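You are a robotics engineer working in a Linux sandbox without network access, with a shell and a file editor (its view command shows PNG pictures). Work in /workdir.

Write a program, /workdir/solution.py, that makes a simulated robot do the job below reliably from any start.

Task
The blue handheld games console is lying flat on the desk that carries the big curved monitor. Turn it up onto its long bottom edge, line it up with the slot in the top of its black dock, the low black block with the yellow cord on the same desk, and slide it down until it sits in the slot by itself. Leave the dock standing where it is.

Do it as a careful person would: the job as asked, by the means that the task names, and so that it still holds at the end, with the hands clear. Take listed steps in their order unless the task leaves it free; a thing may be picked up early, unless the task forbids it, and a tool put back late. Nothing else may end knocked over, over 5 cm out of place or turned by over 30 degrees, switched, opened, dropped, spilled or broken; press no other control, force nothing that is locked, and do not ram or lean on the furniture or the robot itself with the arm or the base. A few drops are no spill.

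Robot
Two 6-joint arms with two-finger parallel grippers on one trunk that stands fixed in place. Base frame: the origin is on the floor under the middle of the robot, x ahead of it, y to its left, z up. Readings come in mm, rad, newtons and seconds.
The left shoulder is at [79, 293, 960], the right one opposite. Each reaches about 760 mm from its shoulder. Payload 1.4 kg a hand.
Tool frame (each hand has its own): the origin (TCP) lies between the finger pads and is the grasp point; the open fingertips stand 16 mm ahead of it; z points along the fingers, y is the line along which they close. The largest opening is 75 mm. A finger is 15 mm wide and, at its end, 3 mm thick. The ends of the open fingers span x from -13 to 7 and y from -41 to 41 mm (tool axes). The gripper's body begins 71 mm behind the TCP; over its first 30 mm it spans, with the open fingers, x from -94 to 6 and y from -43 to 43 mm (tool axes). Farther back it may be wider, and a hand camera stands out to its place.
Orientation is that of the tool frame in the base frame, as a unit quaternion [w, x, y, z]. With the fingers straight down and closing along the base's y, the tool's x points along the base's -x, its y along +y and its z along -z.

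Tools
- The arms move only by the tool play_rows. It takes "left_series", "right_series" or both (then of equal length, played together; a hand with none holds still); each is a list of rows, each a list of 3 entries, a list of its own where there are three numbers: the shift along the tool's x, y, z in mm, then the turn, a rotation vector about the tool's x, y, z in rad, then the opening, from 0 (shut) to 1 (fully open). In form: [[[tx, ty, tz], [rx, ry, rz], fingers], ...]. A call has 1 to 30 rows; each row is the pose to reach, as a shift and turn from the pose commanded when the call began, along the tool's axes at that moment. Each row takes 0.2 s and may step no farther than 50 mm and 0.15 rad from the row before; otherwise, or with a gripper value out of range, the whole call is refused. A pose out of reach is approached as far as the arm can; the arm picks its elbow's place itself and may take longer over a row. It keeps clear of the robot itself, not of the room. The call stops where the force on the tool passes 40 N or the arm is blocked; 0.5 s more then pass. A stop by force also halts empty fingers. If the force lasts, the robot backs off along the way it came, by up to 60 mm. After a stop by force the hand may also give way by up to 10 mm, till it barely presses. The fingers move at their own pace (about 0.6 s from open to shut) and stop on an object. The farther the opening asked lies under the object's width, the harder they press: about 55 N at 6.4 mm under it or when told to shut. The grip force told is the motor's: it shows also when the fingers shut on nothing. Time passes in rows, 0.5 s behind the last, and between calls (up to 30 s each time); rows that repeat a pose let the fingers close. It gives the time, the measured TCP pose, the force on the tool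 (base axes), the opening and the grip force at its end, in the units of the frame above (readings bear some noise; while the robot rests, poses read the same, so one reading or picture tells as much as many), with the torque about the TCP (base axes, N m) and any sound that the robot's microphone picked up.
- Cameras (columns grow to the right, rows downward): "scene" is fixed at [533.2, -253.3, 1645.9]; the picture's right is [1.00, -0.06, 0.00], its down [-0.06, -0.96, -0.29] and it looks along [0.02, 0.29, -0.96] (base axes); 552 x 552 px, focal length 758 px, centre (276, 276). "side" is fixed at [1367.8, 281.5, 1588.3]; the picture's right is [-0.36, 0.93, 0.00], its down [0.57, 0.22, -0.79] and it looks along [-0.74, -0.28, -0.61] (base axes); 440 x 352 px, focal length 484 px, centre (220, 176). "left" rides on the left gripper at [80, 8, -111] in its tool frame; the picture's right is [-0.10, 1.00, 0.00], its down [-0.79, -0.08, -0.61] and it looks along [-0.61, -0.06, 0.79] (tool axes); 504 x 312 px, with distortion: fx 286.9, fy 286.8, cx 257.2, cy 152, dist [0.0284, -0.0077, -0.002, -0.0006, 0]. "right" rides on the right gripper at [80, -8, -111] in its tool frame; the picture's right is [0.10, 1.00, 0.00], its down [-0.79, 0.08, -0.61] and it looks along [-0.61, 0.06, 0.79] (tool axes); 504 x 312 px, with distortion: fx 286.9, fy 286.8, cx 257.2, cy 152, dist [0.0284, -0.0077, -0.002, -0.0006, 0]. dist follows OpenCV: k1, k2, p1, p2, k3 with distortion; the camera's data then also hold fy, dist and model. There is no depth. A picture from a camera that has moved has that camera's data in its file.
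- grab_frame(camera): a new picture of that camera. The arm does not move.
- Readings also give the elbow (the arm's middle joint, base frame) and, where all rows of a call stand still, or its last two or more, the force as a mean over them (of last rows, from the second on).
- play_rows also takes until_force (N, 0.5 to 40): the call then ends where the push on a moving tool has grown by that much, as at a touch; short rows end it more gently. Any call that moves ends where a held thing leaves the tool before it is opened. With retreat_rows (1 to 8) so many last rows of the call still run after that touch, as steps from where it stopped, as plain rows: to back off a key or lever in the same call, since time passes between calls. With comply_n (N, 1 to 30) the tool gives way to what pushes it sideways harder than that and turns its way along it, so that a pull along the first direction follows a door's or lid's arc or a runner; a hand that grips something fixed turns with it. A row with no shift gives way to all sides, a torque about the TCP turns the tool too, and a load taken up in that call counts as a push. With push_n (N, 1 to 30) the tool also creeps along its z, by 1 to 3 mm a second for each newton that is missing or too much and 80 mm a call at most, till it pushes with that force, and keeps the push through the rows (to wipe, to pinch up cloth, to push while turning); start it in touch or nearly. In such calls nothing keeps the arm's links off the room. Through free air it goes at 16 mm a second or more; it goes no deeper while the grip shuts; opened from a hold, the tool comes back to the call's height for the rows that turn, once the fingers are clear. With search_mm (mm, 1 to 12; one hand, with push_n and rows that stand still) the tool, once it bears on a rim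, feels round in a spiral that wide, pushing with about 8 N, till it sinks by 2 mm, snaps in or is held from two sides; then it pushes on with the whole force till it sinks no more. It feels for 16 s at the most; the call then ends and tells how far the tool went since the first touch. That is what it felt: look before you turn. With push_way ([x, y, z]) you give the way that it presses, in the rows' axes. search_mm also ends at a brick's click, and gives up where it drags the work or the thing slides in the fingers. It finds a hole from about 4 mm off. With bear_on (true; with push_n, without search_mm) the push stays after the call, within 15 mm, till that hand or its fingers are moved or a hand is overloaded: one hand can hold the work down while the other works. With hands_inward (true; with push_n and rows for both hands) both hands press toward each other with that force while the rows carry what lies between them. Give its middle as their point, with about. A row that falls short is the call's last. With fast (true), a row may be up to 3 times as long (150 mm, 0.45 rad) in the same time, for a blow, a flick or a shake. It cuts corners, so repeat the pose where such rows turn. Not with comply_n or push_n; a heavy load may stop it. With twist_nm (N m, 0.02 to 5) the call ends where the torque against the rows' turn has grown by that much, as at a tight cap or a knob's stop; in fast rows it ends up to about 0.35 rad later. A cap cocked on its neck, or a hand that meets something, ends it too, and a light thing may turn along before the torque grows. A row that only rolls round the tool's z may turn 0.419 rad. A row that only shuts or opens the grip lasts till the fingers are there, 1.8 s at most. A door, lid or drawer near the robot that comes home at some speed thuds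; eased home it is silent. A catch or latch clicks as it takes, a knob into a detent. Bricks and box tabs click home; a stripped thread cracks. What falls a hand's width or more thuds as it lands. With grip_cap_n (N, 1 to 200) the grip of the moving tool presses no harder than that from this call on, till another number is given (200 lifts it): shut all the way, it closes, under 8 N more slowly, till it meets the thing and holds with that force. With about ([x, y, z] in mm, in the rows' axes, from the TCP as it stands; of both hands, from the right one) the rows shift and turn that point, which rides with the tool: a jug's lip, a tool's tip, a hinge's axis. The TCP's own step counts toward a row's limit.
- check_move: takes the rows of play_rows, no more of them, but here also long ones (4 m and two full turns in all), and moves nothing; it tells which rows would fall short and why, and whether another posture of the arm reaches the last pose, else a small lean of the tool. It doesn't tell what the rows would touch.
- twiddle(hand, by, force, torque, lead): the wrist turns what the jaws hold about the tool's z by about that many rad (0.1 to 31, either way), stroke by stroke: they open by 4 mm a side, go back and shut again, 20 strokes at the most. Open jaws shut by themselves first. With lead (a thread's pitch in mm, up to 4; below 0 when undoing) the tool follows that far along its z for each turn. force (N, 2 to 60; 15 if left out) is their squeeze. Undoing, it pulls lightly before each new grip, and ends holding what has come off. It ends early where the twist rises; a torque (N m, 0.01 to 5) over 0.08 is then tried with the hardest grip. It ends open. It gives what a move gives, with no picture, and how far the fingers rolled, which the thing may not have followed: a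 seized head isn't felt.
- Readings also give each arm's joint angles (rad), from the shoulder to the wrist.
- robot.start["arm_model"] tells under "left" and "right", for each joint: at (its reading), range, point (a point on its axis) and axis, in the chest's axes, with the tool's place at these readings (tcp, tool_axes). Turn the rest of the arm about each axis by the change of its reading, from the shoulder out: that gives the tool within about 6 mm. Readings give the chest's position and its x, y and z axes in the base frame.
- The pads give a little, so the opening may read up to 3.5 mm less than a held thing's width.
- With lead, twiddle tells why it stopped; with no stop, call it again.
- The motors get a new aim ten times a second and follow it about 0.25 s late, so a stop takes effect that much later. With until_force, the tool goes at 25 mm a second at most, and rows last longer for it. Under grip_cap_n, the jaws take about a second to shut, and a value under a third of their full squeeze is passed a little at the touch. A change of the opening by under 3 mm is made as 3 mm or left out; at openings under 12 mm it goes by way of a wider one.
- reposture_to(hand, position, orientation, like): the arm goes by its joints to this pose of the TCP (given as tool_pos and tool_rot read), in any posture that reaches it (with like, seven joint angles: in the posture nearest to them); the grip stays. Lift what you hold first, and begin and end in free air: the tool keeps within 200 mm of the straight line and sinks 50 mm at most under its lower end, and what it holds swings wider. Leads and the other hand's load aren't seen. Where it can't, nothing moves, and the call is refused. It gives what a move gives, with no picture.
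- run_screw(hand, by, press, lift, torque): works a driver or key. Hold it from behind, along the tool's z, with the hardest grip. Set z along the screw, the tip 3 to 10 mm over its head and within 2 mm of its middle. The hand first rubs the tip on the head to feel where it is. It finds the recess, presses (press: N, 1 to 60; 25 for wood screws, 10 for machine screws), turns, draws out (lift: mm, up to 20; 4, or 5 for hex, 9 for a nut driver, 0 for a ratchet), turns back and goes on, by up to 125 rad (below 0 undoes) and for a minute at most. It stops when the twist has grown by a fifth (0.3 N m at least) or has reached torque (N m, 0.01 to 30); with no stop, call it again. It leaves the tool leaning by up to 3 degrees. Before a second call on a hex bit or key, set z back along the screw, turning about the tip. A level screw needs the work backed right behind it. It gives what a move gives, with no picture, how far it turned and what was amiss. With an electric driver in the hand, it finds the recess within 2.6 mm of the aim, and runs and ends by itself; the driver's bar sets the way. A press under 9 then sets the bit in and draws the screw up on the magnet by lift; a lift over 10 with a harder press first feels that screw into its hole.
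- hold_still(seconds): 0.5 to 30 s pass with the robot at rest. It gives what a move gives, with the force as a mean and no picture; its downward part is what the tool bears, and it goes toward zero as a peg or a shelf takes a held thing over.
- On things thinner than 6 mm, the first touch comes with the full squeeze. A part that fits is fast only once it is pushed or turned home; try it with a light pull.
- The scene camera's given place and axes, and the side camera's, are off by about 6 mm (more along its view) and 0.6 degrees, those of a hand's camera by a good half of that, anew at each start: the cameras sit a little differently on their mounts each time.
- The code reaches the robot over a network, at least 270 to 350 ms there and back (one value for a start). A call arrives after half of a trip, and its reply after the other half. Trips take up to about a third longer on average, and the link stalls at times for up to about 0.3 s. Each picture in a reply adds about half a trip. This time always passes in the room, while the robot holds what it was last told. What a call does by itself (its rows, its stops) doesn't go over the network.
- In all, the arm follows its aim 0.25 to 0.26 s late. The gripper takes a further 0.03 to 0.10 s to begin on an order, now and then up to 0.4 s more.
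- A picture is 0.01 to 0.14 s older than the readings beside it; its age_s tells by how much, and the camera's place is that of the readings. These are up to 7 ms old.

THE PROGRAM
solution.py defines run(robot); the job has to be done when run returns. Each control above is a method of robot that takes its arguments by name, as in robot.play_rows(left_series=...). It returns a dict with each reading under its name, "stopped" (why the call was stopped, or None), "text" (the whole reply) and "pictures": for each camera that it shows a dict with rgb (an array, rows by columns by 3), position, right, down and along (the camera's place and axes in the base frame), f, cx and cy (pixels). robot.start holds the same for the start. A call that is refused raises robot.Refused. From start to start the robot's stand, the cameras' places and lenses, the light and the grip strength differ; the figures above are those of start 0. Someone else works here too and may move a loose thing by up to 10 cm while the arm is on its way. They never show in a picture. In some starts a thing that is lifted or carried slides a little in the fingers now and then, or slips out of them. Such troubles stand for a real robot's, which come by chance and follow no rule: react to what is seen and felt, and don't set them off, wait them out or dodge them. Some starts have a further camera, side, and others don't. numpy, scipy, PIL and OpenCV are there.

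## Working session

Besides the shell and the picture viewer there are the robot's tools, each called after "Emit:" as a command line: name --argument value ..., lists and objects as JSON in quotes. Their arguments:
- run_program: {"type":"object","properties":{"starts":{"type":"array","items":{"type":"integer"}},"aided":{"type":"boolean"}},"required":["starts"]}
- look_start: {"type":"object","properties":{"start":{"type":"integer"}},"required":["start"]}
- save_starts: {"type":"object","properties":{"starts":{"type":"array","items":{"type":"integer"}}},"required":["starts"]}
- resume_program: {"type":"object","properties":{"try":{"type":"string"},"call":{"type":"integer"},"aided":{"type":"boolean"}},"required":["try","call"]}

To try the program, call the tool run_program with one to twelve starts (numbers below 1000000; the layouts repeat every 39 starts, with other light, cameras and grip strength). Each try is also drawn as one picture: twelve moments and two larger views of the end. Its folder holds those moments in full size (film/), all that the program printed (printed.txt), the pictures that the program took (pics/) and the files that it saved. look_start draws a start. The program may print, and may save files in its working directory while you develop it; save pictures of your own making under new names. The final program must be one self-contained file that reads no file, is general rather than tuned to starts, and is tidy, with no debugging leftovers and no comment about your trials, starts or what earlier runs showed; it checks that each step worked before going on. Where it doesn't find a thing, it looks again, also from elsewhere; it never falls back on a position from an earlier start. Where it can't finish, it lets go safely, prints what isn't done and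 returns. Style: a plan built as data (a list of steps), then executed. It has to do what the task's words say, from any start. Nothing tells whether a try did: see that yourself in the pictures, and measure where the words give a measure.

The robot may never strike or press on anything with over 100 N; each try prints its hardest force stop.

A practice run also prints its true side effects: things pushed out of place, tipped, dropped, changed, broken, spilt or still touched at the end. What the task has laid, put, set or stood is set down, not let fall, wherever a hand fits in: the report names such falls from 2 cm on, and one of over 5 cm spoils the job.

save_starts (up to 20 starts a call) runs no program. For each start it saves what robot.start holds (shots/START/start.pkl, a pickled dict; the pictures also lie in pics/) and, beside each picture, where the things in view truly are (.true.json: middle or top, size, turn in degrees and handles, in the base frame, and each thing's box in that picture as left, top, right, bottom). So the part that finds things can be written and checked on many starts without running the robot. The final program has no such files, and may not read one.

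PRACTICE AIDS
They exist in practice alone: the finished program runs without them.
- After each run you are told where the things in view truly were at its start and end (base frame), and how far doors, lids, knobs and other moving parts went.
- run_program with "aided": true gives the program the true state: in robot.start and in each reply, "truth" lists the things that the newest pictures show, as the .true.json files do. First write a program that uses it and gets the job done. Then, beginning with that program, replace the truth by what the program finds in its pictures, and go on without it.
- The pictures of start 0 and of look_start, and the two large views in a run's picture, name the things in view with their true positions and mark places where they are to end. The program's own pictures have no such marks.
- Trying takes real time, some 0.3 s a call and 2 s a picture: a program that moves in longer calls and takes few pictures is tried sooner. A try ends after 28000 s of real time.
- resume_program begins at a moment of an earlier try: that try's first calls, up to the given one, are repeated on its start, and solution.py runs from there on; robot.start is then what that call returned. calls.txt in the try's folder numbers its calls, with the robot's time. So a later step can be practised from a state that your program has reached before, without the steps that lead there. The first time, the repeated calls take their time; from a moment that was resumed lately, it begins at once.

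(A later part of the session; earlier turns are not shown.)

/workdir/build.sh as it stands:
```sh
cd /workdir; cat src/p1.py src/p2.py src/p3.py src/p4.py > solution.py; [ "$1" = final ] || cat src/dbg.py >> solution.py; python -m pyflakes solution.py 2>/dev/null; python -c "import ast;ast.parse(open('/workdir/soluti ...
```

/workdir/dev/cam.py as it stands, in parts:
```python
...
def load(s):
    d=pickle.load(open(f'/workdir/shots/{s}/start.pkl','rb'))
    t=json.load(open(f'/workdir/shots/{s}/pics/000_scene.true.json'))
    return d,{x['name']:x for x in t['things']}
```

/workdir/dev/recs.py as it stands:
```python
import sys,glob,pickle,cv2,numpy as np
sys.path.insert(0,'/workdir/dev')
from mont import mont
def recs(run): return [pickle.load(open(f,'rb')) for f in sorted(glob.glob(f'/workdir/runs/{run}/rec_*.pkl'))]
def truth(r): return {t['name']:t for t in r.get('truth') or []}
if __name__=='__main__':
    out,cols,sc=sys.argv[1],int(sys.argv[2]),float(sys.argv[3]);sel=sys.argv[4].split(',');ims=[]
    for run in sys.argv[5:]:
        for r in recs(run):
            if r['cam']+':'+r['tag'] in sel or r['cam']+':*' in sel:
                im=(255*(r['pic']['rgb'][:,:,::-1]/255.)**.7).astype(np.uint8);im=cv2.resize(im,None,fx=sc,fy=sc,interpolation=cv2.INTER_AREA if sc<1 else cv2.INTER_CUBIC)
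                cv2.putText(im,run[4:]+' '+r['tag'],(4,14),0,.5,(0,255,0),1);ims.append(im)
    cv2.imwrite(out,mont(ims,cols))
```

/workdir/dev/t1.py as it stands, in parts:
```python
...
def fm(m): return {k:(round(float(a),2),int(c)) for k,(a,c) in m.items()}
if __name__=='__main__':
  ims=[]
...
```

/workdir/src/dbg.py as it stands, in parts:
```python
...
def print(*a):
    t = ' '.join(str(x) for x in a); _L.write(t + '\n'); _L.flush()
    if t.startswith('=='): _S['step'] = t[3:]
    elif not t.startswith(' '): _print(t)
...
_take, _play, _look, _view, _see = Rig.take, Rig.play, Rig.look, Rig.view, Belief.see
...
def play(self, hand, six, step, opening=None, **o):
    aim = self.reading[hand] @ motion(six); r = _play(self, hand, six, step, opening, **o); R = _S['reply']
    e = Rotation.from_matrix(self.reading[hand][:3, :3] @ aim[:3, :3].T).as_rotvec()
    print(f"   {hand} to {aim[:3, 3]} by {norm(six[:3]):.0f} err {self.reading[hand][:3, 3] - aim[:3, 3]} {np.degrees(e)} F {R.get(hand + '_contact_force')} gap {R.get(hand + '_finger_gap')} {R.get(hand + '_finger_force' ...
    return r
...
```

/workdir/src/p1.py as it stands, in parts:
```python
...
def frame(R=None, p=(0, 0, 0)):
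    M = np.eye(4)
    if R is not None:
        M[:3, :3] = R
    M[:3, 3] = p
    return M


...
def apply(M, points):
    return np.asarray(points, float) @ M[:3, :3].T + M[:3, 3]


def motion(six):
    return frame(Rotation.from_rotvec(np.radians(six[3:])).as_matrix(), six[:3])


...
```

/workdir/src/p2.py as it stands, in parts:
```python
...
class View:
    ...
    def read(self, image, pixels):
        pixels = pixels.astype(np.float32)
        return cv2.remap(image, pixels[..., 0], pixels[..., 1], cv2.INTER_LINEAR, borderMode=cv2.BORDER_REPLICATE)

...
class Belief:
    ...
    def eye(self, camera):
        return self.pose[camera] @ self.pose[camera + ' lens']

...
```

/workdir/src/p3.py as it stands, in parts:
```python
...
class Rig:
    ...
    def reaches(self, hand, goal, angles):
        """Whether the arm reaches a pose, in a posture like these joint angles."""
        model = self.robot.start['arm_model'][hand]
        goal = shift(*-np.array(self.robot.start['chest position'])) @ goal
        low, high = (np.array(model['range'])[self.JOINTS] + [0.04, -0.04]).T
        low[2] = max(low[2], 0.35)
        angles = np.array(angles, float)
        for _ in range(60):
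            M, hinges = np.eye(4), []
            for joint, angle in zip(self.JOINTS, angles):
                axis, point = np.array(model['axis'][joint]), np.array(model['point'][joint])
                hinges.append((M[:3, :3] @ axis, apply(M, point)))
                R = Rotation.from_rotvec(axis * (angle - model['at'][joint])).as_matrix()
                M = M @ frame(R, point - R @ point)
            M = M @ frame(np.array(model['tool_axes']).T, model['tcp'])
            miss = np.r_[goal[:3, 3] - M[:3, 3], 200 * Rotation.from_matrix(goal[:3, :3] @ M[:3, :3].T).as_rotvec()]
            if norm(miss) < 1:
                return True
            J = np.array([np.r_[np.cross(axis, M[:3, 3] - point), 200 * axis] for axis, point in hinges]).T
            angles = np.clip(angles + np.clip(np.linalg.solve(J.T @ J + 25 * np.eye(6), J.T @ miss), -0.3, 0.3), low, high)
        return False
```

```bash
cd /workdir; grep -v '^  #[0-9] \|^  #1[0-2] ' runs/008_start2/log.txt | cut -c1-200 | sed 's/  */ /g'
```

```text
== park
 left to [330. 330. 920.] by 189 err [0. 0.9 1.1] [0.3 0. 0.3] F [3.6, -0.7, 1.5] gap 0.0 42.7 t 2.1 
 right to [ 400. -300. 860.] by 251 err [ 2.6 -2.9 4. ] [-0.4 -0.6 -0.6] F [-0.5, -1.4, 3.4] gap 75.0 0.1 t 4.8 
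== find the console and the dock
== find the bottom edge
 left to [470.2 -18.7 854.5] by 383 err [-2.8 1.7 4.5] [-0.1 -0.2 0.5] F [-7.3, 6.6, 0.0] gap 0.0 42.4 t 10.9 
== watch the dock
 left to [432.3 231.1 964.1] by 272 err [ 3.7 -2.7 -12.2] [ 0.3 1. -0.3] F [-1.4, -0.8, -3.8] gap 0.0 43.0 t 14.3 
 #13 left dock:0.57/87 EST [108.6 228.8 9.1] ypr [152.6 -0. -0. ] grip [ -71.7 -169.1 134.5] [ 56.1 35. -73.5] TRUE [-107.2 -227.3 9. ] yaw -28 tilt 90 foot 0 dock [578.0, 135.0] 28.0
== approach
 right to [ 429.6 -187.9 830.7] by 122 err [ 0.7 0.5 -0.4] [ 0. -0.3 0.4] F [1.8, -1.4, -0.9] gap 75.0 0.1 t 17.8 
 #14 scene cons:0.91/59 EST [-108.9 -228.1 9. ] ypr [-27.3 -0. -0. ] grip [-44.4 -53.8 101.3] [ 24.4 0.2 -25. ] TRUE [-107.2 -227.3 9. ] yaw -28 tilt 90 foot 0 dock [578.0, 135.0] 28.0
 #15 right cons:0.68/47 EST [-108.8 -228.1 9.1] ypr [-27.3 -0. -0. ] grip [-49.9 -60.6 92.2] [ 28. 1.2 -20.7] TRUE [-107.2 -227.3 9. ] yaw -28 tilt 90 foot 0 dock [578.0, 135.0] 28.0
 right to [ 458.2 -178.3 742.1] by 93 err [-5.6 1.3 8.5] [-1.5 1.7 -0.1] F [-0.9, 0.7, 4.2] gap 75.0 0.1 t 20.6 
 right to [ 458.2 -178.3 742.1] by 10 err [-2. 0.2 3.9] [-0.9 1.2 0.3] F [-0.4, 1.9, 2.4] gap 75.0 0.0 t 21.9 
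 #16 scene cons:0.92/57 EST [-108.8 -228.1 9.1] ypr [-27.3 -0. -0. ] grip [-24.1 -51.1 7.9] [ 18.4 0.7 -16.8] TRUE [-107.2 -227.3 9. ] yaw -28 tilt 90 foot 0 dock [578.0, 135.0] 28.0
 #17 right cons:0.84/72 EST [-108.8 -228. 9.1] ypr [-27.3 -0. -0. ] grip [-22.7 -52.5 8.2] [ 18.1 0.6 -16.5] TRUE [-107.2 -227.3 9. ] yaw -28 tilt 90 foot 0 dock [578.0, 135.0] 28.0
 #18 right righ:0.68/106 EST [-108.8 -228. 9.1] ypr [-27.3 -0. -0. ] grip [-24.4 -54.4 8.6] [ 17.9 0.6 -16.4] TRUE [-107.2 -227.3 9. ] yaw -28 tilt 90 foot 0 dock [578.0, 135.0] 28.0
== take hold
 right to [ 473. -115.1 741.3] by 65 err [ 1.3 -0.8 3.7] [-0.3 0. 0.9] F [-0.7, -1.7, 3.2] gap 75.0 0.1 t 25.1 
 right to [ 473. -115.1 741.3] by 4 err [ 1.2 -0.7 3.7] [-0.3 0. 0.9] F [-0.1, -1.7, 2.5] gap 75.0 0.1 t 26.1 
 right to [ 473. -115.1 741.3] by 4 err [ 1.8 1. -0.4] [-0.1 0.6 -0. ] F [-0.2, -1.5, 3.8] gap 75.0 0.0 t 27.3 
 #19 right cons:0.83/68 EST [-108.7 -227.8 9.1] ypr [-27.3 0. 0. ] grip [-4.7 6.1 -0. ] [ 17.5 0.1 -17.2] TRUE [-107.2 -227.3 9. ] yaw -28 tilt 90 foot 0 dock [578.0, 135.0] 28.0
 right to [ 479.6 -111.6 744.9] by 7 err [-0.1 -1. -1. ] [-0.4 -0.2 -0.2] F [-1.4, -0.8, 1.0] gap 75.0 0.2 t 29.1 
 #20 right cons:0.79/68 EST [-108.7 -227.6 9.3] ypr [-27.3 0.1 0. ] grip [0.2 7. 2.3] [ 17. -0.2 -17.6] TRUE [-107.2 -227.3 9. ] yaw -28 tilt 90 foot 0 dock [578.0, 135.0] 28.0
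 right to [ 479.3 -111. 764.4] by 21 err [ -0. -1.6 -17.5] [ 0.8 0.2 -0.7] F [0.4, 1.2, -0.5] gap 32.7 2.0 t 31.4 stopped in row 4 (right hand): the held thing left the tool; the commanded pose
 right to [ 479.3 -112.6 746.9] by 0 err [ 3.4 3.4 14. ] [ 1.9 -2.3 0.6] F [0.8, 0.2, 1.0] gap 17.9 56.2 t 32.8 
 #21 left cons:0.79/35 dock:0.90/135 EST [-100.8 -217.9 27. ] ypr [-25.3 -0.9 -21.5] grip [ 1.4 1.9 -0.2] [-0.1 -2.2 0. ] TRUE [ -99. -218.1 26. ] yaw -26 tilt 69 foot 0 dock [578.0, 135.0] 
 #22 right cons:0.68/24 dock:MISS EST [-100.5 -218.2 27. ] ypr [-25.2 -1.1 -21.4] grip [0.6 2.8 0.1] [ 0.1 -2.3 0. ] TRUE [ -99. -218.1 26. ] yaw -26 tilt 69 foot 0 dock [578.0, 135.0] 28.0
 #23 scene cons:0.96/57 EST [-100.5 -217.4 27.1] ypr [-24.7 -1.1 -21.4] grip [0.7 3. 0.2] [ 0.1 -2.6 0. ] TRUE [ -99. -218.1 26. ] yaw -26 tilt 69 foot 0 dock [578.0, 135.0] 28.0
== turn it up
 right to [479.9 -98.5 795. ] by 36 err [ -0.1 -0.1 -13.6] [-1.3 1.2 0.3] F [1.3, 0.5, -4.6] gap 17.9 55.5 t 36.5 
 right to [479.9 -98.5 795. ] by 14 err [ -5.8 -2.8 -10.2] [-1.6 2. -0.3] F [3.0, 0.3, -4.2] gap 17.9 55.9 t 37.7 
 #24 left cons:0.71/34 dock:0.90/135 EST [-113.2 -214.2 42.8] ypr [-28.8 1.2 -41.2] grip [3.1 3.1 0.2] [ 0.2 -1.4 -0. ] TRUE [-110.4 -212. 40. ] yaw -29 tilt 48 foot -1 dock [578.0, 135.0] 28
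 #25 right cons:0.70/25 dock:MISS EST [-113.2 -214.3 42.7] ypr [-28.8 1.2 -41.1] grip [2.4 3.2 0.2] [ 0.2 -1.4 -0.1] TRUE [-110.4 -212. 40. ] yaw -29 tilt 48 foot -1 dock [578.0, 135.0] 28.0
 #26 scene cons:0.97/48 EST [-113. -212.6 43.6] ypr [-28.4 1.2 -41.7] grip [2.6 3.4 0.2] [ 0.2 -1.6 -0. ] TRUE [-110.4 -212. 40. ] yaw -29 tilt 48 foot -1 dock [578.0, 135.0] 28.0
 right to [485.2 -53.6 813.1] by 57 err [-14.9 -7.5 -10.3] [-0.9 4. 0.5] F [-1.2, -2.0, -1.0] gap 17.9 56.4 t 43.2 
 right to [485.2 -53.6 813.1] by 20 err [-2. -1.8 -1.8] [-0.7 0.4 0.1] F [-1.7, -2.4, -2.1] gap 17.9 55.7 t 44.5 
 right to [485.2 -53.6 813.1] by 3 err [ 0.7 -0.3 0.1] [-0.4 -0.1 0.1] F [-1.9, -2.3, -2.5] gap 17.9 56.1 t 45.7 
 #27 left cons:0.88/28 dock:0.90/135 EST [ -85.4 -182.5 72.7] ypr [-27.7 -0.3 -91.1] grip [2.9 3.7 0.2] [ 0.1 -1.4 0. ] TRUE [ -84.2 -184. 71. ] yaw -28 tilt 2 foot 24 dock [578.0, 135.0] 28.
 #28 right cons:0.82/28 dock:0.78/68 EST [ -86.3 -186.1 70.4] ypr [-28.1 -0.2 -91.2] grip [2.9 4.9 0.1] [ 0.3 -2.1 -0. ] TRUE [ -84.2 -184. 71. ] yaw -28 tilt 2 foot 24 dock [578.0, 135.0] 28.0
 #29 scene cons:0.77/27 EST [ -86. -185.7 70.8] ypr [-28. -0.4 -91.2] grip [3.2 5. 0.1] [ 0.3 -2. 0. ] TRUE [ -84.2 -184. 71. ] yaw -28 tilt 2 foot 24 dock [578.0, 135.0] 28.0
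== bring it to the dock
 right to [527.5 26.4 819. ] by 91 err [ 0.2 -3.3 3.8] [-0.5 -0.4 -1. ] F [-5.5, -2.9, -2.3] gap 17.9 55.7 t 50.0 
 right to [527.5 26.4 819. ] by 5 err [ 0.3 -1.3 -0.9] [-0.5 0.4 -0.3] F [-3.4, -2.9, -2.1] gap 17.9 56.3 t 51.2 
 right to [527.5 26.4 819. ] by 2 err [ 0.4 -0. -0.1] [-0.3 0.3 0.2] F [-0.7, -0.1, -2.7] gap 17.9 55.8 t 52.5 
 #30 left cons:0.96/30 dock:0.86/129 EST [ 0.1 -82.4 71.3] ypr [ 0.7 1.4 -89.9] grip [3.1 4. 0.2] [ 0.3 -2.6 0. ] TRUE [ 0.6 -81.9 71. ] yaw 0 tilt 2 foot 22 dock [578.0, 135.0] 28.0
 #31 right cons:0.86/30 dock:0.69/131 EST [ 0.5 -83.4 70.6] ypr [ 0.5 1.3 -89.9] grip [1.3 3.8 0.1] [ 0.5 -2.7 0.1] TRUE [ 0.6 -81.9 71. ] yaw 0 tilt 2 foot 22 dock [578.0, 135.0] 28.0
 #32 scene cons:0.88/27 EST [ 0.5 -83.3 70.7] ypr [ 0.5 1.3 -89.9] grip [1.3 3.8 0. ] [ 0.5 -2.7 0.1] TRUE [ 0.6 -81.9 71. ] yaw 0 tilt 2 foot 22 dock [578.0, 135.0] 28.0
 right to [515.9 48.1 857.8] by 46 err [ -3.2 -4.6 -15. ] [-1.2 0.6 0.6] F [0.2, -1.3, -6.4] gap 17.9 55.8 t 55.8 
 right to [515.9 48.1 857.8] by 16 err [-2.5 -1.2 -3.9] [-0.3 0.1 0.1] F [3.3, 2.0, -8.1] gap 17.9 55.8 t 57.0 
 right to [515.9 48.1 857.8] by 5 err [0.4 0.4 1.4] [-0. -0.2 0.1] F [-2.0, -2.4, -5.1] gap 17.9 56.4 t 58.2 
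 #33 left cons:0.95/55 dock:0.90/135 EST [ 0.6 -59.8 113.5] ypr [ -0.1 0.1 -90.2] grip [1.3 4. 0. ] [ 0.4 -3. 0.1] TRUE [ 0.7 -60.4 112. ] yaw -1 tilt 1 foot 66 dock [578.0, 135.0] 28.0
 #34 right cons:0.83/29 dock:0.55/69 EST [ 1.1 -60.6 112.9] ypr [ -0.2 0.2 -90.3] grip [1.7 4.5 0. ] [ 0.6 -2.8 0.2] TRUE [ 1.6 -60.9 113. ] yaw -1 tilt 1 foot 66 dock [578.0, 135.0] 28.0
 #35 scene cons:0.95/32 EST [ 1.2 -60.8 112.7] ypr [ -0.3 0.2 -90.2] grip [1.5 4.4 0. ] [ 0.6 -2.8 0.2] TRUE [ 1.6 -60.9 113. ] yaw -1 tilt 1 foot 66 dock [578.0, 135.0] 28.0
== line it up
 right to [494.5 88.2 858.1] by 45 err [ 4.4 0.5 19.9] [ 1.3 -1.6 0. ] F [-3.5, -4.2, -1.1] gap 17.9 56.0 t 61.6 
 right to [494.5 88.2 858.1] by 20 err [-0.3 -0.5 -2.1] [-0.5 0.5 -0.1] F [-8.0, -7.3, -2.5] gap 17.9 56.2 t 62.8 
 right to [494.5 88.2 858.1] by 2 err [1.5 1.5 0.3] [ 0.1 -0.1 -0.2] F [1.0, 0.2, -2.5] gap 17.9 56.3 t 64.0 
 #36 left cons:0.91/35 dock:0.75/112 EST [ 3.2 -15.3 113.7] ypr [ -0.2 0.1 -90.1] grip [0.8 5.7 0. ] [ 0.6 -3. 0.2] TRUE [ 3.6 -16.6 112. ] yaw 0 tilt 1 foot 65 dock [578.0, 135.0] 28.0
 #37 right cons:0.61/21 dock:0.55/30 EST [ 3.5 -16.5 112.8] ypr [ 0.3 -0.6 -90.7] grip [0.6 2.8 0. ] [ 0.6 -2.6 0.2] TRUE [ 3.6 -16.6 112. ] yaw 0 tilt 1 foot 65 dock [578.0, 135.0] 28.0
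 #38 scene cons:0.71/25 EST [ 3.4 -16.4 112.8] ypr [ 0.3 -0.6 -90.8] grip [0.8 2.9 0. ] [ 0.6 -2.6 0.2] TRUE [ 3.6 -16.6 112. ] yaw 0 tilt 1 foot 65 dock [578.0, 135.0] 28.0
 right to [485.4 103.1 854.6] by 18 err [-0.5 -0.8 0.6] [-0.1 -0.1 0.2] F [-3.9, -4.8, -3.0] gap 17.9 56.6 t 67.2 
 #39 left cons:0.93/43 dock:0.82/121 EST [ -0.8 0. 109.4] ypr [ 0.3 -0.1 -90.2] grip [0.7 3.5 0. ] [ 0.6 -2.6 0.2] TRUE [ 0. -0. 108.] yaw 0 tilt 1 foot 62 dock [578.0, 135.0] 28.0
 #40 right cons:0.62/22 dock:0.46/28 EST [ -1. 0.3 109.5] ypr [ 0.3 -0.1 -90.3] grip [ 1.4 2.9 -0.1] [ 0.7 -2.6 0.1] TRUE [ 0. -0. 108.] yaw 0 tilt 1 foot 62 dock [578.0, 135.0] 28.0
 #41 scene cons:0.72/24 EST [ -1. 0.2 109.5] ypr [ 0.2 -0.1 -90.2] grip [ 1.4 2.9 -0.1] [ 0.7 -2.6 0.1] TRUE [ 0. -0. 109.] yaw 0 tilt 1 foot 62 dock [578.0, 135.0] 28.0
== slide it down
 right to [485.7 102.9 836.8] by 18 err [ 0.4 0.6 -0.3] [-0.3 0.4 0.1] F [-3.4, -4.4, -1.5] gap 17.9 56.4 t 70.5 
 #42 left cons:0.93/46 dock:0.79/111 EST [ 0.2 0.6 89.9] ypr [ 0.1 0.5 -90. ] grip [ 1.8 2.9 -0.1] [ 0.7 -2.6 0.1] TRUE [ 1.4 0.4 89. ] yaw 0 tilt 1 foot 42 dock [578.0, 135.0] 28.0
 #43 right cons:0.54/19 dock:0.67/45 EST [ 0. 0.8 90.1] ypr [ 0.1 0.5 -90.2] grip [ 1.7 3. -0.1] [ 0.7 -2.6 0.1] TRUE [ 1.4 0.4 89. ] yaw 0 tilt 1 foot 42 dock [578.0, 135.0] 28.0
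 #44 scene cons:0.75/25 EST [ 0.1 0.8 90.1] ypr [ 0.1 0.5 -90.2] grip [ 1.7 3. -0.1] [ 0.7 -2.6 0.1] TRUE [ 1.4 0.4 89. ] yaw 0 tilt 1 foot 42 dock [578.0, 135.0] 28.0
 right to [486.3 102.8 816.5] by 20 err [4.2 5.5 7. ] [ 0.4 -0.8 -0. ] F [-3.5, -3.8, 0.0] gap 17.9 55.5 t 73.8 
 right to [486.3 102.8 816.5] by 10 err [ 0.9 1.4 -1.2] [ 0.2 -0.3 0. ] F [0.9, 0.6, -1.1] gap 17.9 55.5 t 75.0 
 right to [486.3 102.8 816.5] by 2 err [-1.3 -0.7 -4.2] [-0.1 0.3 -0.2] F [2.9, 3.1, -3.8] gap 17.9 56.5 t 76.2 
 #45 left cons:0.88/41 dock:0.35/47 EST [-2.4 -0.2 65.7] ypr [ -0.1 0.5 -89.9] grip [ 2.3 2.8 -0.1] [ 0.7 -2.8 0.1] TRUE [-4.5 -2.2 65. ] yaw 1 tilt 1 foot 17 dock [580.0, 138.0] 27.0
 #46 right cons:MISS dock:0.76/81 EST [-2.7 -1.6 64.7] ypr [ 0.6 -0.3 -90.3] grip [ 0.1 2.3 -0.1] [ 0.8 -1.4 0. ] TRUE [-4.5 -2.2 64. ] yaw 1 tilt 1 foot 17 dock [580.0, 138.0] 27.0
 #47 scene cons:0.90/20 EST [-2.8 -1.5 64.8] ypr [ 0.6 -0.2 -90.4] grip [ 0.2 2.4 -0.1] [ 0.8 -1.4 0. ] TRUE [-4.5 -2.2 64. ] yaw 1 tilt 1 foot 17 dock [580.0, 138.0] 27.0
 right to [486.3 105.7 819. ] by 8 err [-2.8 -5.7 -8.2] [-0.6 0.6 0. ] F [-4.5, -4.4, -3.7] gap 17.9 55.8 t 79.3 
 right to [486.3 105.7 819. ] by 10 err [ 0.9 -0.2 1.1] [ 0.2 0.2 -0.1] F [2.3, 1.1, -3.7] gap 17.9 56.1 t 80.8 
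 #48 left cons:0.87/41 dock:0.44/59 EST [ 0.4 -0.7 71.8] ypr [ -0. 0.3 -89.7] grip [ 0.3 2.7 -0.1] [ 0.8 -1.7 0. ] TRUE [-0.9 -1.8 71. ] yaw 0 tilt 1 foot 24 dock [580.0, 138.0] 27.0
 #49 right cons:0.50/18 dock:0.76/86 EST [ 0.3 -0.9 71.6] ypr [ 0.1 0.1 -89.6] grip [0. 1.5 0.2] [ 0.8 -1.3 -0. ] TRUE [-0.9 -1.8 71. ] yaw 0 tilt 1 foot 24 dock [580.0, 138.0] 27.0
 #50 scene cons:0.87/20 EST [ 0.4 -0.9 71.5] ypr [ 0.1 0.1 -89.7] grip [0. 1.5 0.1] [ 0.8 -1.2 -0. ] TRUE [-0.9 -1.8 72. ] yaw 0 tilt 1 foot 24 dock [580.0, 138.0] 27.0
 right to [486.3 106.3 809.4] by 11 err [0.7 1.4 9.6] [ 0.4 -0.3 -0. ] F [-4.9, -6.7, -0.1] gap 17.9 55.7 t 84.0 
 right to [486.3 106.3 809.4] by 10 err [1.2 2.3 0.2] [ 0.2 -0.3 0. ] F [-3.4, -4.0, -0.4] gap 17.9 55.9 t 85.2 
 right to [486.3 106.3 809.4] by 3 err [1. 2. 0.2] [ 0.4 -0.2 -0.1] F [-0.8, -1.1, -1.3] gap 17.9 55.8 t 86.4 
 #51 left cons:0.90/42 dock:0.50/67 EST [ 1.2 0.3 63.8] ypr [ -0.3 0.1 -89.6] grip [0.3 4. 0.2] [ 0.8 -1.7 -0.1] TRUE [ 1.8 -0.9 63. ] yaw 0 tilt 0 foot 16 dock [580.0, 138.0] 27.0
 #52 right cons:0.49/17 dock:0.77/83 EST [ 1.7 -0.6 63.2] ypr [ -0. -0.1 -89.7] grip [0.5 3. 0.3] [ 0.8 -1.8 -0.1] TRUE [ 1.8 -0.9 62. ] yaw 0 tilt 0 foot 15 dock [580.0, 138.0] 27.0
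 #53 scene cons:0.94/22 EST [ 1.9 -0.7 63.1] ypr [ -0.1 -0. -89.8] grip [0.3 2.9 0.3] [ 0.8 -1.8 -0.1] TRUE [ 1.8 -0.9 62. ] yaw 0 tilt 0 foot 15 dock [580.0, 138.0] 27.0
 right to [485.4 107.9 800.6] by 9 err [1.7 0.8 4.6] [ 0.2 -0. 0.1] F [0.5, 0.3, -0.9] gap 17.9 56.3 t 89.7 
 #54 left cons:0.91/43 dock:0.58/76 EST [ 1. 0. 59.2] ypr [ 0.1 0. -89.8] grip [0.9 3.6 0.3] [ 0.8 -1.9 -0.1] TRUE [ 1.8 -0.9 58. ] yaw 0 tilt 0 foot 12 dock [580.0, 138.0] 27.0
 #55 right cons:0.51/18 dock:0.77/82 EST [ 1.2 -0.1 59.2] ypr [ 0.1 0.1 -89.8] grip [1. 3.8 0.4] [ 0.8 -2.1 -0.1] TRUE [ 1.8 -0.9 58. ] yaw 0 tilt 0 foot 12 dock [580.0, 138.0] 27.0
 #56 scene cons:0.90/9 EST [ 1.3 -0.2 59.1] ypr [ 0.1 0.1 -89.8] grip [0.9 3.7 0.4] [ 0.8 -2.1 -0.2] TRUE [ 1.8 -0.9 58. ] yaw 0 tilt 0 foot 12 dock [580.0, 138.0] 27.0
== let go
 right to [487.1 108.7 805.2] by 0 err [5.9 3.7 6. ] [ 1.2 -1.8 -0.5] F [-1.8, -2.1, -1.8] gap 40.7 0.1 t 92.8 
 right to [448.3 90. 821.2] by 51 err [7.5 7.7 6.4] [ 1.7 -2.2 0.2] F [4.9, 5.2, -2.3] gap 40.9 0.1 t 94.8 
 #57 right cons:0.48/31 dock:0.54/58 EST [ 1.9 1.1 57.5] ypr [ -0.9 -0. -90.3] grip [-34.1 -20.4 -9.7] [ 1.2 -6.2 0.2] TRUE [ 1.5 -1.7 58. ] yaw 1 tilt 0 foot 12 dock [581.0, 146.0] 22.0
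 right to [433.5 30.7 867.7] by 81 err [-1.7 1.9 1.3] [ 0.4 0. -0.7] F [2.8, 3.4, 0.1] gap 74.9 0.1 t 97.3 
== check the seat
 #58 left cons:0.43/29 dock:MISS EST [ 3.2 1.4 57.7] ypr [ -0.9 -0.3 -90.5] grip [-84.5 -62. -58.7] [ 1.5 -6. 1. ] TRUE [ 1.5 -1.7 58. ] yaw 1 tilt 0 foot 12 dock [581.0, 146.0] 22.0
 #59 scene cons:0.52/7 EST [ 3.3 1.3 57.6] ypr [ -0.9 -0.3 -90.4] grip [-84.6 -61.9 -58.8] [ 1.5 -6.1 1. ] TRUE [ 1.5 -1.7 58. ] yaw 1 tilt 0 foot 12 dock [581.0, 146.0] 22.0
['console', 'console'] [3.5 0.8 2.9]
```

```bash
cd /workdir; sed -n '30,33p' runs/008_start2/calls.txt | cut -c1-400; python - <<'E'
p='/workdir/src/dbg.py';s=open(p).read()
s=s.replace("    aim = self.reading[hand] @ motion(six); r = _play(self, hand, six, step, opening, **o); R = _S['reply']\n","""    aim = self.reading[hand] @ motion(six); r0 = self.reading[hand]; r = _play(self, hand, six, step, opening, **o); R = _S['reply']
    _S.setdefault('moves', []).append(dict(hand=hand, six=six, before=r0, after=self.reading[hand], holding=self.holding, step=_S['step'], **{k: v for k, v in R.items() if k not in ('pictures', 'truth')}))
    pickle.dump((self.robot.start['arm_model'], _S['moves']), open('moves.pkl', 'wb'))
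""")
open(p,'w').write(s)
E
sh build.sh
```

```text
30 38.6 s grab_frame
31 39.2 s grab_frame
32 43.2 s play_rows
33 44.5 s play_rows
```

Emit:
run_program --starts '[0,3,4,5,6,7,8,9]' --aided true

```text
start 0: the program ran to its end; ended at 104 s after 88 calls; force stops 0; side effects: none; picture: runs/009_start0/film.png
truly, at the start (base frame, mm): handheld console middle [640.0, -166.0, 729.0], turned 0.0 degrees; console dock slot top [628.0, 85.0, 732.0], turned 28.0 degrees; console dock middle [628.0, 85.0, 770.0], turned 28.0 degrees; curved monitor power button middle [719.0, -11.0, 901.0], slid to -0.0 (shut 0.0, open 2.0)
truly, at the end (base frame, mm): handheld console middle [637.0, 93.0, 778.0], turned 24.0 degrees; console dock slot top [633.0, 95.0, 732.0], turned 23.0 degrees; console dock middle [633.0, 95.0, 770.0], turned 23.0 degrees; curved monitor power button middle [719.0, -11.0, 901.0], slid to -0.0 (shut 0.0, open 2.0); coiled earphone lead middle [900.0, -120.0, 724.0], turned 117.0 degrees
truly, parts that move: curved monitor power button slides from 0 (shut) to 2 (open) mm: -0 at the start, -0 to -0 on the way, -0 at the end
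['console', 'console'] [4.6 4.5 5.5]

start 3: the program ran to its end; ended at 111 s after 101 calls; force stops 0; side effects: none; picture: runs/009_start3/film.png
truly, at the start (base frame, mm): handheld console middle [640.0, -116.0, 729.0], turned 0.0 degrees; console dock slot top [628.0, 135.0, 732.0], turned 28.0 degrees; console dock middle [628.0, 135.0, 770.0], turned 28.0 degrees; curved monitor power button middle [719.0, 39.0, 901.0], slid to -0.0 (shut 0.0, open 2.0)
truly, at the end (base frame, mm): handheld console middle [635.0, 144.0, 778.0], turned 24.0 degrees; console dock slot top [634.0, 145.0, 732.0], turned 23.0 degrees; console dock middle [634.0, 145.0, 770.0], turned 23.0 degrees; curved monitor power button middle [719.0, 39.0, 901.0], slid to -0.0 (shut 0.0, open 2.0); coiled earphone lead middle [900.0, -70.0, 724.0], turned 117.0 degrees
truly, parts that move: curved monitor power button slides from 0 (shut) to 2 (open) mm: -0 at the start, -0 to -0 on the way, -0 at the end
['console', 'console'] [5.1 2.8 2.1]

start 4: the program ran to its end; ended at 115 s after 96 calls; force stops 0; side effects: none; picture: runs/009_start4/film.png
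truly, at the start (base frame, mm): handheld console middle [640.0, -166.0, 729.0], turned 0.0 degrees; console dock slot top [628.0, 85.0, 732.0], turned 28.0 degrees; console dock middle [628.0, 85.0, 770.0], turned 28.0 degrees
truly, at the end (base frame, mm): handheld console middle [629.0, 92.0, 778.0], turned 25.0 degrees; console dock slot top [628.0, 93.0, 732.0], turned 23.0 degrees; console dock middle [628.0, 93.0, 770.0], turned 23.0 degrees; curved monitor power button middle [719.0, -11.0, 901.0], slid to -0.0 (shut 0.0, open 2.0); coiled earphone lead middle [900.0, -120.0, 724.0], turned 117.0 degrees
truly, parts that move: curved monitor power button slides from 0 (shut) to 2 (open) mm: -0 at the start, -0 to -0 on the way, -0 at the end
['console'] [3.  3.2 0.7]

start 5: the program ran to its end; ended at 124 s after 118 calls; force stops 0; side effects: none; picture: runs/009_start5/film.png
truly, at the start (base frame, mm): handheld console middle [640.0, -66.0, 729.0], turned 0.0 degrees; console dock slot top [628.0, 185.0, 732.0], turned 28.0 degrees; console dock middle [628.0, 185.0, 770.0], turned 28.0 degrees
truly, at the end (base frame, mm): handheld console middle [634.0, 195.0, 778.0], turned 23.0 degrees; console dock slot top [631.0, 195.0, 732.0], turned 22.0 degrees; console dock middle [631.0, 195.0, 770.0], turned 22.0 degrees; coiled earphone lead middle [900.0, -20.0, 724.0], turned 117.0 degrees
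truly, parts that move: curved monitor power button slides from 0 (shut) to 2 (open) mm: -0 at the start, -0 to -0 on the way, -0 at the end
['console', 'dock', 'console'] [2.8 1.  1. ]

start 6: the program ran to its end; ended at 119 s after 109 calls; force stops 0; side effects: none; picture: runs/009_start6/film.png
truly, at the start (base frame, mm): handheld console middle [590.0, -116.0, 729.0], turned 0.0 degrees; console dock slot top [578.0, 135.0, 732.0], turned 28.0 degrees; console dock middle [578.0, 135.0, 770.0], turned 28.0 degrees; curved monitor power button middle [669.0, 39.0, 901.0], slid to -0.0 (shut 0.0, open 2.0)
truly, at the end (base frame, mm): handheld console middle [584.0, 143.0, 778.0], turned 24.0 degrees; console dock slot top [579.0, 143.0, 732.0], turned 24.0 degrees; console dock middle [579.0, 143.0, 770.0], turned 24.0 degrees; curved monitor power button middle [669.0, 39.0, 901.0], slid to -0.0 (shut 0.0, open 2.0); coiled earphone lead middle [850.0, -70.0, 724.0], turned 117.0 degrees
truly, parts that move: curved monitor power button slides from 0 (shut) to 2 (open) mm: -0 at the start, -0 to -0 on the way, -0 at the end
['console', 'console'] [6.6 2.9 2.1]

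start 7: the program ran to its end; ended at 129 s after 122 calls; force stops 0; side effects: none; picture: runs/009_start7/film.png
truly, at the start (base frame, mm): handheld console middle [640.0, -116.0, 729.0], turned 0.0 degrees; console dock slot top [628.0, 135.0, 732.0], turned 28.0 degrees; console dock middle [628.0, 135.0, 770.0], turned 28.0 degrees; curved monitor power button middle [719.0, 39.0, 901.0], slid to -0.0 (shut 0.0, open 2.0)
truly, at the end (base frame, mm): handheld console middle [631.0, 141.0, 778.0], turned 25.0 degrees; console dock slot top [627.0, 140.0, 732.0], turned 24.0 degrees; console dock middle [627.0, 140.0, 770.0], turned 24.0 degrees; curved monitor power button middle [719.0, 39.0, 901.0], slid to -0.0 (shut 0.0, open 2.0); coiled earphone lead middle [900.0, -70.0, 724.0], turned 117.0 degrees
truly, parts that move: curved monitor power button slides from 0 (shut) to 2 (open) mm: -0 at the start, -0 to -0 on the way, -0 at the end
['console', 'dock', 'console'] [4.3 1.5 1.8]

start 8: the program ran to its end; ended at 112 s after 108 calls; force stops 0; side effects: none; picture: runs/009_start8/film.png
truly, at the start (base frame, mm): handheld console middle [640.0, -166.0, 729.0], turned 0.0 degrees; console dock slot top [628.0, 85.0, 732.0], turned 28.0 degrees; console dock middle [628.0, 85.0, 770.0], turned 28.0 degrees
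truly, at the end (base frame, mm): handheld console middle [634.0, 93.0, 778.0], turned 24.0 degrees; console dock slot top [633.0, 93.0, 732.0], turned 24.0 degrees; console dock middle [633.0, 93.0, 770.0], turned 24.0 degrees; curved monitor power button middle [719.0, -11.0, 901.0], slid to -0.0 (shut 0.0, open 2.0); coiled earphone lead middle [900.0, -120.0, 724.0], turned 117.0 degrees
truly, parts that move: curved monitor power button slides from 0 (shut) to 2 (open) mm: -0 at the start, -0 to -0 on the way, -0 at the end
['console', 'console'] [3.6 1.7 2. ]

start 9: the program ran to its end; ended at 134 s after 130 calls; force stops 0; side effects: none; picture: runs/009_start9/film.png
truly, at the start (base frame, mm): handheld console middle [640.0, -66.0, 729.0], turned 0.0 degrees; console dock slot top [628.0, 185.0, 732.0], turned 28.0 degrees; console dock middle [628.0, 185.0, 770.0], turned 28.0 degrees; curved monitor power button middle [719.0, 89.0, 901.0], slid to -0.0 (shut 0.0, open 2.0)
truly, at the end (base frame, mm): handheld console middle [634.0, 192.0, 778.0], turned 25.0 degrees; console dock slot top [629.0, 191.0, 732.0], turned 25.0 degrees; console dock middle [629.0, 191.0, 770.0], turned 25.0 degrees; curved monitor power button middle [719.0, 89.0, 901.0], slid to -0.0 (shut 0.0, open 2.0); coiled earphone lead middle [900.0, -20.0, 724.0], turned 117.0 degrees
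truly, parts that move: curved monitor power button slides from 0 (shut) to 2 (open) mm: -0 at the start, -0 to -0 on the way, -0 at the end
['console', 'console'] [7.1 1.6 1.4]
```

```bash
cd /workdir/dev; cat > j1.py <<'E'
from t1 import *
import matplotlib; matplotlib.use('Agg'); import matplotlib.pyplot as plt
JO=[0,1,3,4,5,6]
def jac(model,q):
    M,h=np.eye(4),[]
    for j in JO:
        a,p=np.array(model['axis'][j]),np.array(model['point'][j]);h.append((M[:3,:3]@a,apply(M,p)))
        R=Rotation.from_rotvec(a*(q[j]-model['at'][j])).as_matrix();M=M@frame(R,p-R@p)
    M=M@frame(np.array(model['tool_axes']).T,model['tcp'])
    return np.array([np.r_[np.cross(a,M[:3,3]-p),a] for a,p in h]).T
def leads(run):
    model,mv=pickle.load(open(f'/workdir/runs/{run}/moves.pkl','rb'));cmd=None;out=[];q0=None
    for m in mv:
        if m['hand']!='right':continue
        if cmd is None: cmd=m['before']
        cmd=cmd@motion(m['six']);q=np.array(m['right_joint angles']);J=jac(model['right'],q)
        tw=np.r_[cmd[:3,3]-m['after'][:3,3],Rotation.from_matrix(cmd[:3,:3]@m['after'][:3,:3].T).as_rotvec()]
        tau=J.T@np.r_[np.array(m['right_contact_force'])/1000,m['right_ft_torque']]
        if q0 is not None: out.append(dict(dq=(q-q0)[JO],lead=np.linalg.solve(J,tw),tau=tau,m=m,J=J))
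        q0=q
    return out
if __name__=='__main__':
    fig,ax=plt.subplots(6,3,figsize=(19,15))
    for c,s in enumerate((0,4,6)):
        o=leads(f'009_start{s}')
        for j in range(6):
            a=ax[j,c];a.plot([x['lead'][j]*1000 for x in o],'k-',lw=.5)
            a.scatter(range(len(o)),[x['lead'][j]*1000 for x in o],c=['r' if x['dq'][j]>.0025 else 'b' if x['dq'][j]<-.0025 else 'gray' for x in o])
            b=a.twinx();b.plot([-x['tau'][j] for x in o],'g-',lw=.7)
            for i,x in enumerate(o):
                if i and x['m']['step']!=o[i-1]['m']['step']: a.axvline(i-.5,lw=.4)
    plt.tight_layout();plt.savefig('a.png',dpi=90)
    print(o[10]['m']['text']);print([ (i,x['m']['stopped']) for i,x in enumerate(o) if x['m']['stopped']])
E
python j1.py
```

```text
Traceback (most recent call last):
  File "/workdir/dev/j1.py", line 2, in <module>
    import matplotlib; matplotlib.use('Agg'); import matplotlib.pyplot as plt
    ^^^^^^^^^^^^^^^^^
ModuleNotFoundError: No module named 'matplotlib'
```

View /workdir/dev/a.png

```text
The path /workdir/dev/a.png does not exist. Please provide a valid path.
```

```bash
cd /workdir/dev; python - <<'E'
s=open('j1.py').read()
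s=s.replace("import matplotlib; matplotlib.use('Agg'); import matplotlib.pyplot as plt\n","")
s=s[:s.index("if __name__")]+'''if __name__=='__main__':
    o=leads(sys.argv[1])
    np.set_printoptions(precision=0,formatter={'float':lambda x:f'{x:5.0f}'})
    for x in o: print(x['m']['step'][:8].ljust(8),'dq',np.clip(x['dq']*1000,-99,99),'lead',x['lead']*1000,'tau',-x['tau']*100,(x['m']['stopped'] or '')[:12])
    print(o[10]['m']['text'])
'''
open('j1.py','w').write(s)
E
python j1.py 009_start4
```

```text
approach dq [  -80    99    77   -99   -99    99] lead [    4    10     4    -4    -6     4] tau [   72   114    95    41    -6    -6] 
approach dq [  -66    99   -99   -99   -99    99] lead [   -7    56   -31   -70   -11    51] tau [  -62   203    24    62    49   -32] 
approach dq [  -11    14   -18    -5    -9     9] lead [  -10    87   -50  -127   -13    89] tau [   10    98    36    31     1    -7] 
take hol dq [   86     4    -3   -11    82     2] lead [   63    89   -32  -162    77    88] tau [   30    76    25    19     4   -12] 
take hol dq [   47     1     0     4    56    -7] lead [   90    97   -27  -193   113    97] tau [   35    41    27    10    -8    -6] 
take hol dq [   12     0     0    -2    11    -7] lead [  104   110   -24  -232   136   117] tau [   43    -3    -3    -1    -1    -1] 
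take hol dq [   23     0    -4     9    38     5] lead [  104   110   -30  -244   138   130] tau [   -2   -14   -29    -1    20     1] 
take hol dq [    0     0    -5    -7     5    16] lead [  102   113   -29  -260   134   131] tau [   47    21    -9    14     7    -0] 
take hol dq [    0     0    -3     0    -1     0] lead [  101   117   -25  -277   131   136] tau [   -4    29     7    12     3    -2] 
take hol dq [    0   -12    14     9    -2    -2] lead [  101   106   -10  -298   131   144] tau [    8  -161   -50   -52   -23    23] 
take hol dq [    2    -5     1   -23    -5    12] lead [   99   112   -14  -273   137   128] tau [   25   -73   -12   -13    -9    16] 
turn it  dq [   99   -99    99    99    99   -99] lead [   89    38    93  -315    83   128] tau [   40  -185   -24   -39   -56    12] 
turn it  dq [    0   -16     4    20     0    -7] lead [   88    27   101  -352    74   130] tau [  -25  -295  -128   -93   -45    15] 
turn it  dq [   99   -99   -99    99    99   -99] lead [   82   -15    51  -202   102   105] tau [   75  -147  -227  -125    -9     2] 
turn it  dq [    0    40   -45    -3    14    14] lead [   77   -23    47  -202   102   110] tau [   50  -212  -322  -180    -5    13] 
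turn it  dq [    2     0    -6    -7     8     5] lead [   76   -26    51  -205    98   109] tau [   73  -194  -361  -204   -18    27] 
turn it  dq [   -9    -3   -61    89   -21    42] lead [   64   -62    71  -203    79   106] tau [  -10  -306  -269  -132    22    -1] 
turn it  dq [  -10    -2   -12    12   -21     1] lead [   65   -81    90  -216    82   103] tau [  -41  -319  -220  -101    39     3] 
turn it  dq [    0   -12     0     0     2     0] lead [   68   -80    96  -220    91   100] tau [  -68  -285  -114   -43    51    -9] 
bring it dq [   19    99   -99    99   -99   -99] lead [   62   -74   111  -252    66    77] tau [   43  -251  -353  -210   -14    -3] 
bring it dq [    9    42    -9    -2   -21    -1] lead [   62   -71    98  -258    62    81] tau [   98  -175  -112   -66   -28    11] 
bring it dq [    0     0     0   -16     0     0] lead [   61   -74   103  -257    61    84] tau [  -32  -167  -153   -92     8    -1] 
bring it dq [   59   -63     5    54    34    29] lead [   62  -110   118  -240    79    82] tau [   41  -202    15    44    -8     4] 
bring it dq [    2   -20     0    23    14     7] lead [   62  -117   115  -237    76    81] tau [    4  -404  -230   -82    -3     7] 
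bring it dq [    0     0   -19    19     0     0] lead [   59  -119   123  -252    71    80] tau [   50  -320  -245  -118   -14     6] 
line it  dq [   82     0   -30     4    50    54] lead [   61   -81    87  -230    87    70] tau [   58  -308  -352  -203   -11    11] 
line it  dq [    0     8    -3     5     0     0] lead [   61   -63    75  -223    84    76] tau [   43  -172  -236  -153    -6     4] 
line it  dq [    0    12    -4     9     0     7] lead [   62   -61    75  -230    84    77] tau [   48  -231  -175   -89    -4     4] 
line it  dq [   28    16    -3     0    14    14] lead [   62   -56    57  -228    90    76] tau [   10  -251  -357  -223     4    10] 
line it  dq [    2     2    -7   -11     5     9] lead [   62   -58    64  -227    90    70] tau [   17  -137  -153  -100     3     2] 
line it  dq [    0     0     0    -2    -1    -5] lead [   61   -59    68  -223    87    69] tau [    2  -311  -430  -259     1    -1] 
slide it dq [    0    24    17   -43     3     3] lead [   59   -43    55  -219    86    68] tau [    2  -144  -171  -109     7     7] 
slide it dq [    0     4    13   -11    -2    -2] lead [   57   -41    51  -213    84    69] tau [   12  -127  -219  -145     3     9] 
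slide it dq [    0    38     8   -45     2     2] lead [   56   -35    40  -209    77    68] tau [   30   -50   -38   -39     2    -1] 
slide it dq [   -2     0    13    -9    -5     0] lead [   56   -40    43  -210    75    67] tau [  -18  -111   -58   -37     4    -0] 
slide it dq [   -2     0     5    -3    -2    -2] lead [   58   -48    46  -210    76    68] tau [   19  -114    73    53     1    -6] 
slide it dq [    4     4     2    -4     2     4] lead [   54   -33    29  -213    76    71] tau [   63  -235  -400  -250   -10    13] 
slide it dq [   -6    10    -4    -5    -4     3] lead [   55   -31    22  -214    80    72] tau [  -47  -227  -291  -177    10     5] 
slide it dq [    0     5   -10     2     2     0] lead [   55   -35    29  -219    83    72] tau [    5  -232  -211  -124     6     1] 
slide it dq [    2    14    -6   -16     5     4] lead [   54   -25    16  -202    84    71] tau [  -48  -152  -230  -151    16     2] 
let go   dq [   -2     0   -21   -65     4     0] lead [   56   -14    25  -139    83    65] tau [   13   -68  -195  -125    -0     7] 
let go   dq [   13   -99    99   -99    12     9] lead [   70    -9    41  -146    95    70] tau [  -20   -78   156    96    15     1] 
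let go   dq [  -95   -99    99    -2   -71   -51] lead [   78   -20    97  -183    93    79] tau [  -10   -31   122    75    -1    -3] 
clock: 37.9
left_tool_pos: [499.6, 178.9, 940.9]
left_tool_rot: [0.187, 0.37, 0.907, -0.077]
left_contact_force: [2.4, -0.1, -1.1]
left_mean force: [1.32, -0.62, -0.88]
left_ft_torque: [0.05, -0.01, 0.07]
left_finger_gap: 0.0
left_finger_force: 36.7
left_joint angles: [0.239, 0.541, 0.0, 1.292, 0.953, 1.367, -0.499]
left_elbow: [212.1, 263.1, 1185.9]
right_tool_pos: [524.1, -176.5, 747.0]
right_tool_rot: [0.304, 0.221, 0.703, 0.604]
right_contact_force: [0.3, -0.5, -2.3]
right_mean force: [0.73, -0.32, -2.59]
right_ft_torque: [0.14, -0.21, 0.02]
right_finger_gap: 17.8
right_finger_force: 52.9
right_joint angles: [-0.066, 1.309, 0.0, 1.944, -1.548, 0.709, 1.307]
right_elbow: [333.9, -318.0, 1027.9]
right joints allow a turn about the tool's z of: [0.175, -0.698]
chest position: [0.3, 0.0, 960.0]
chest axes: [[1.0, 0.0, 0.0], [0.0, 1.0, 0.0], [0.0, 0.0, 1.0]]
```

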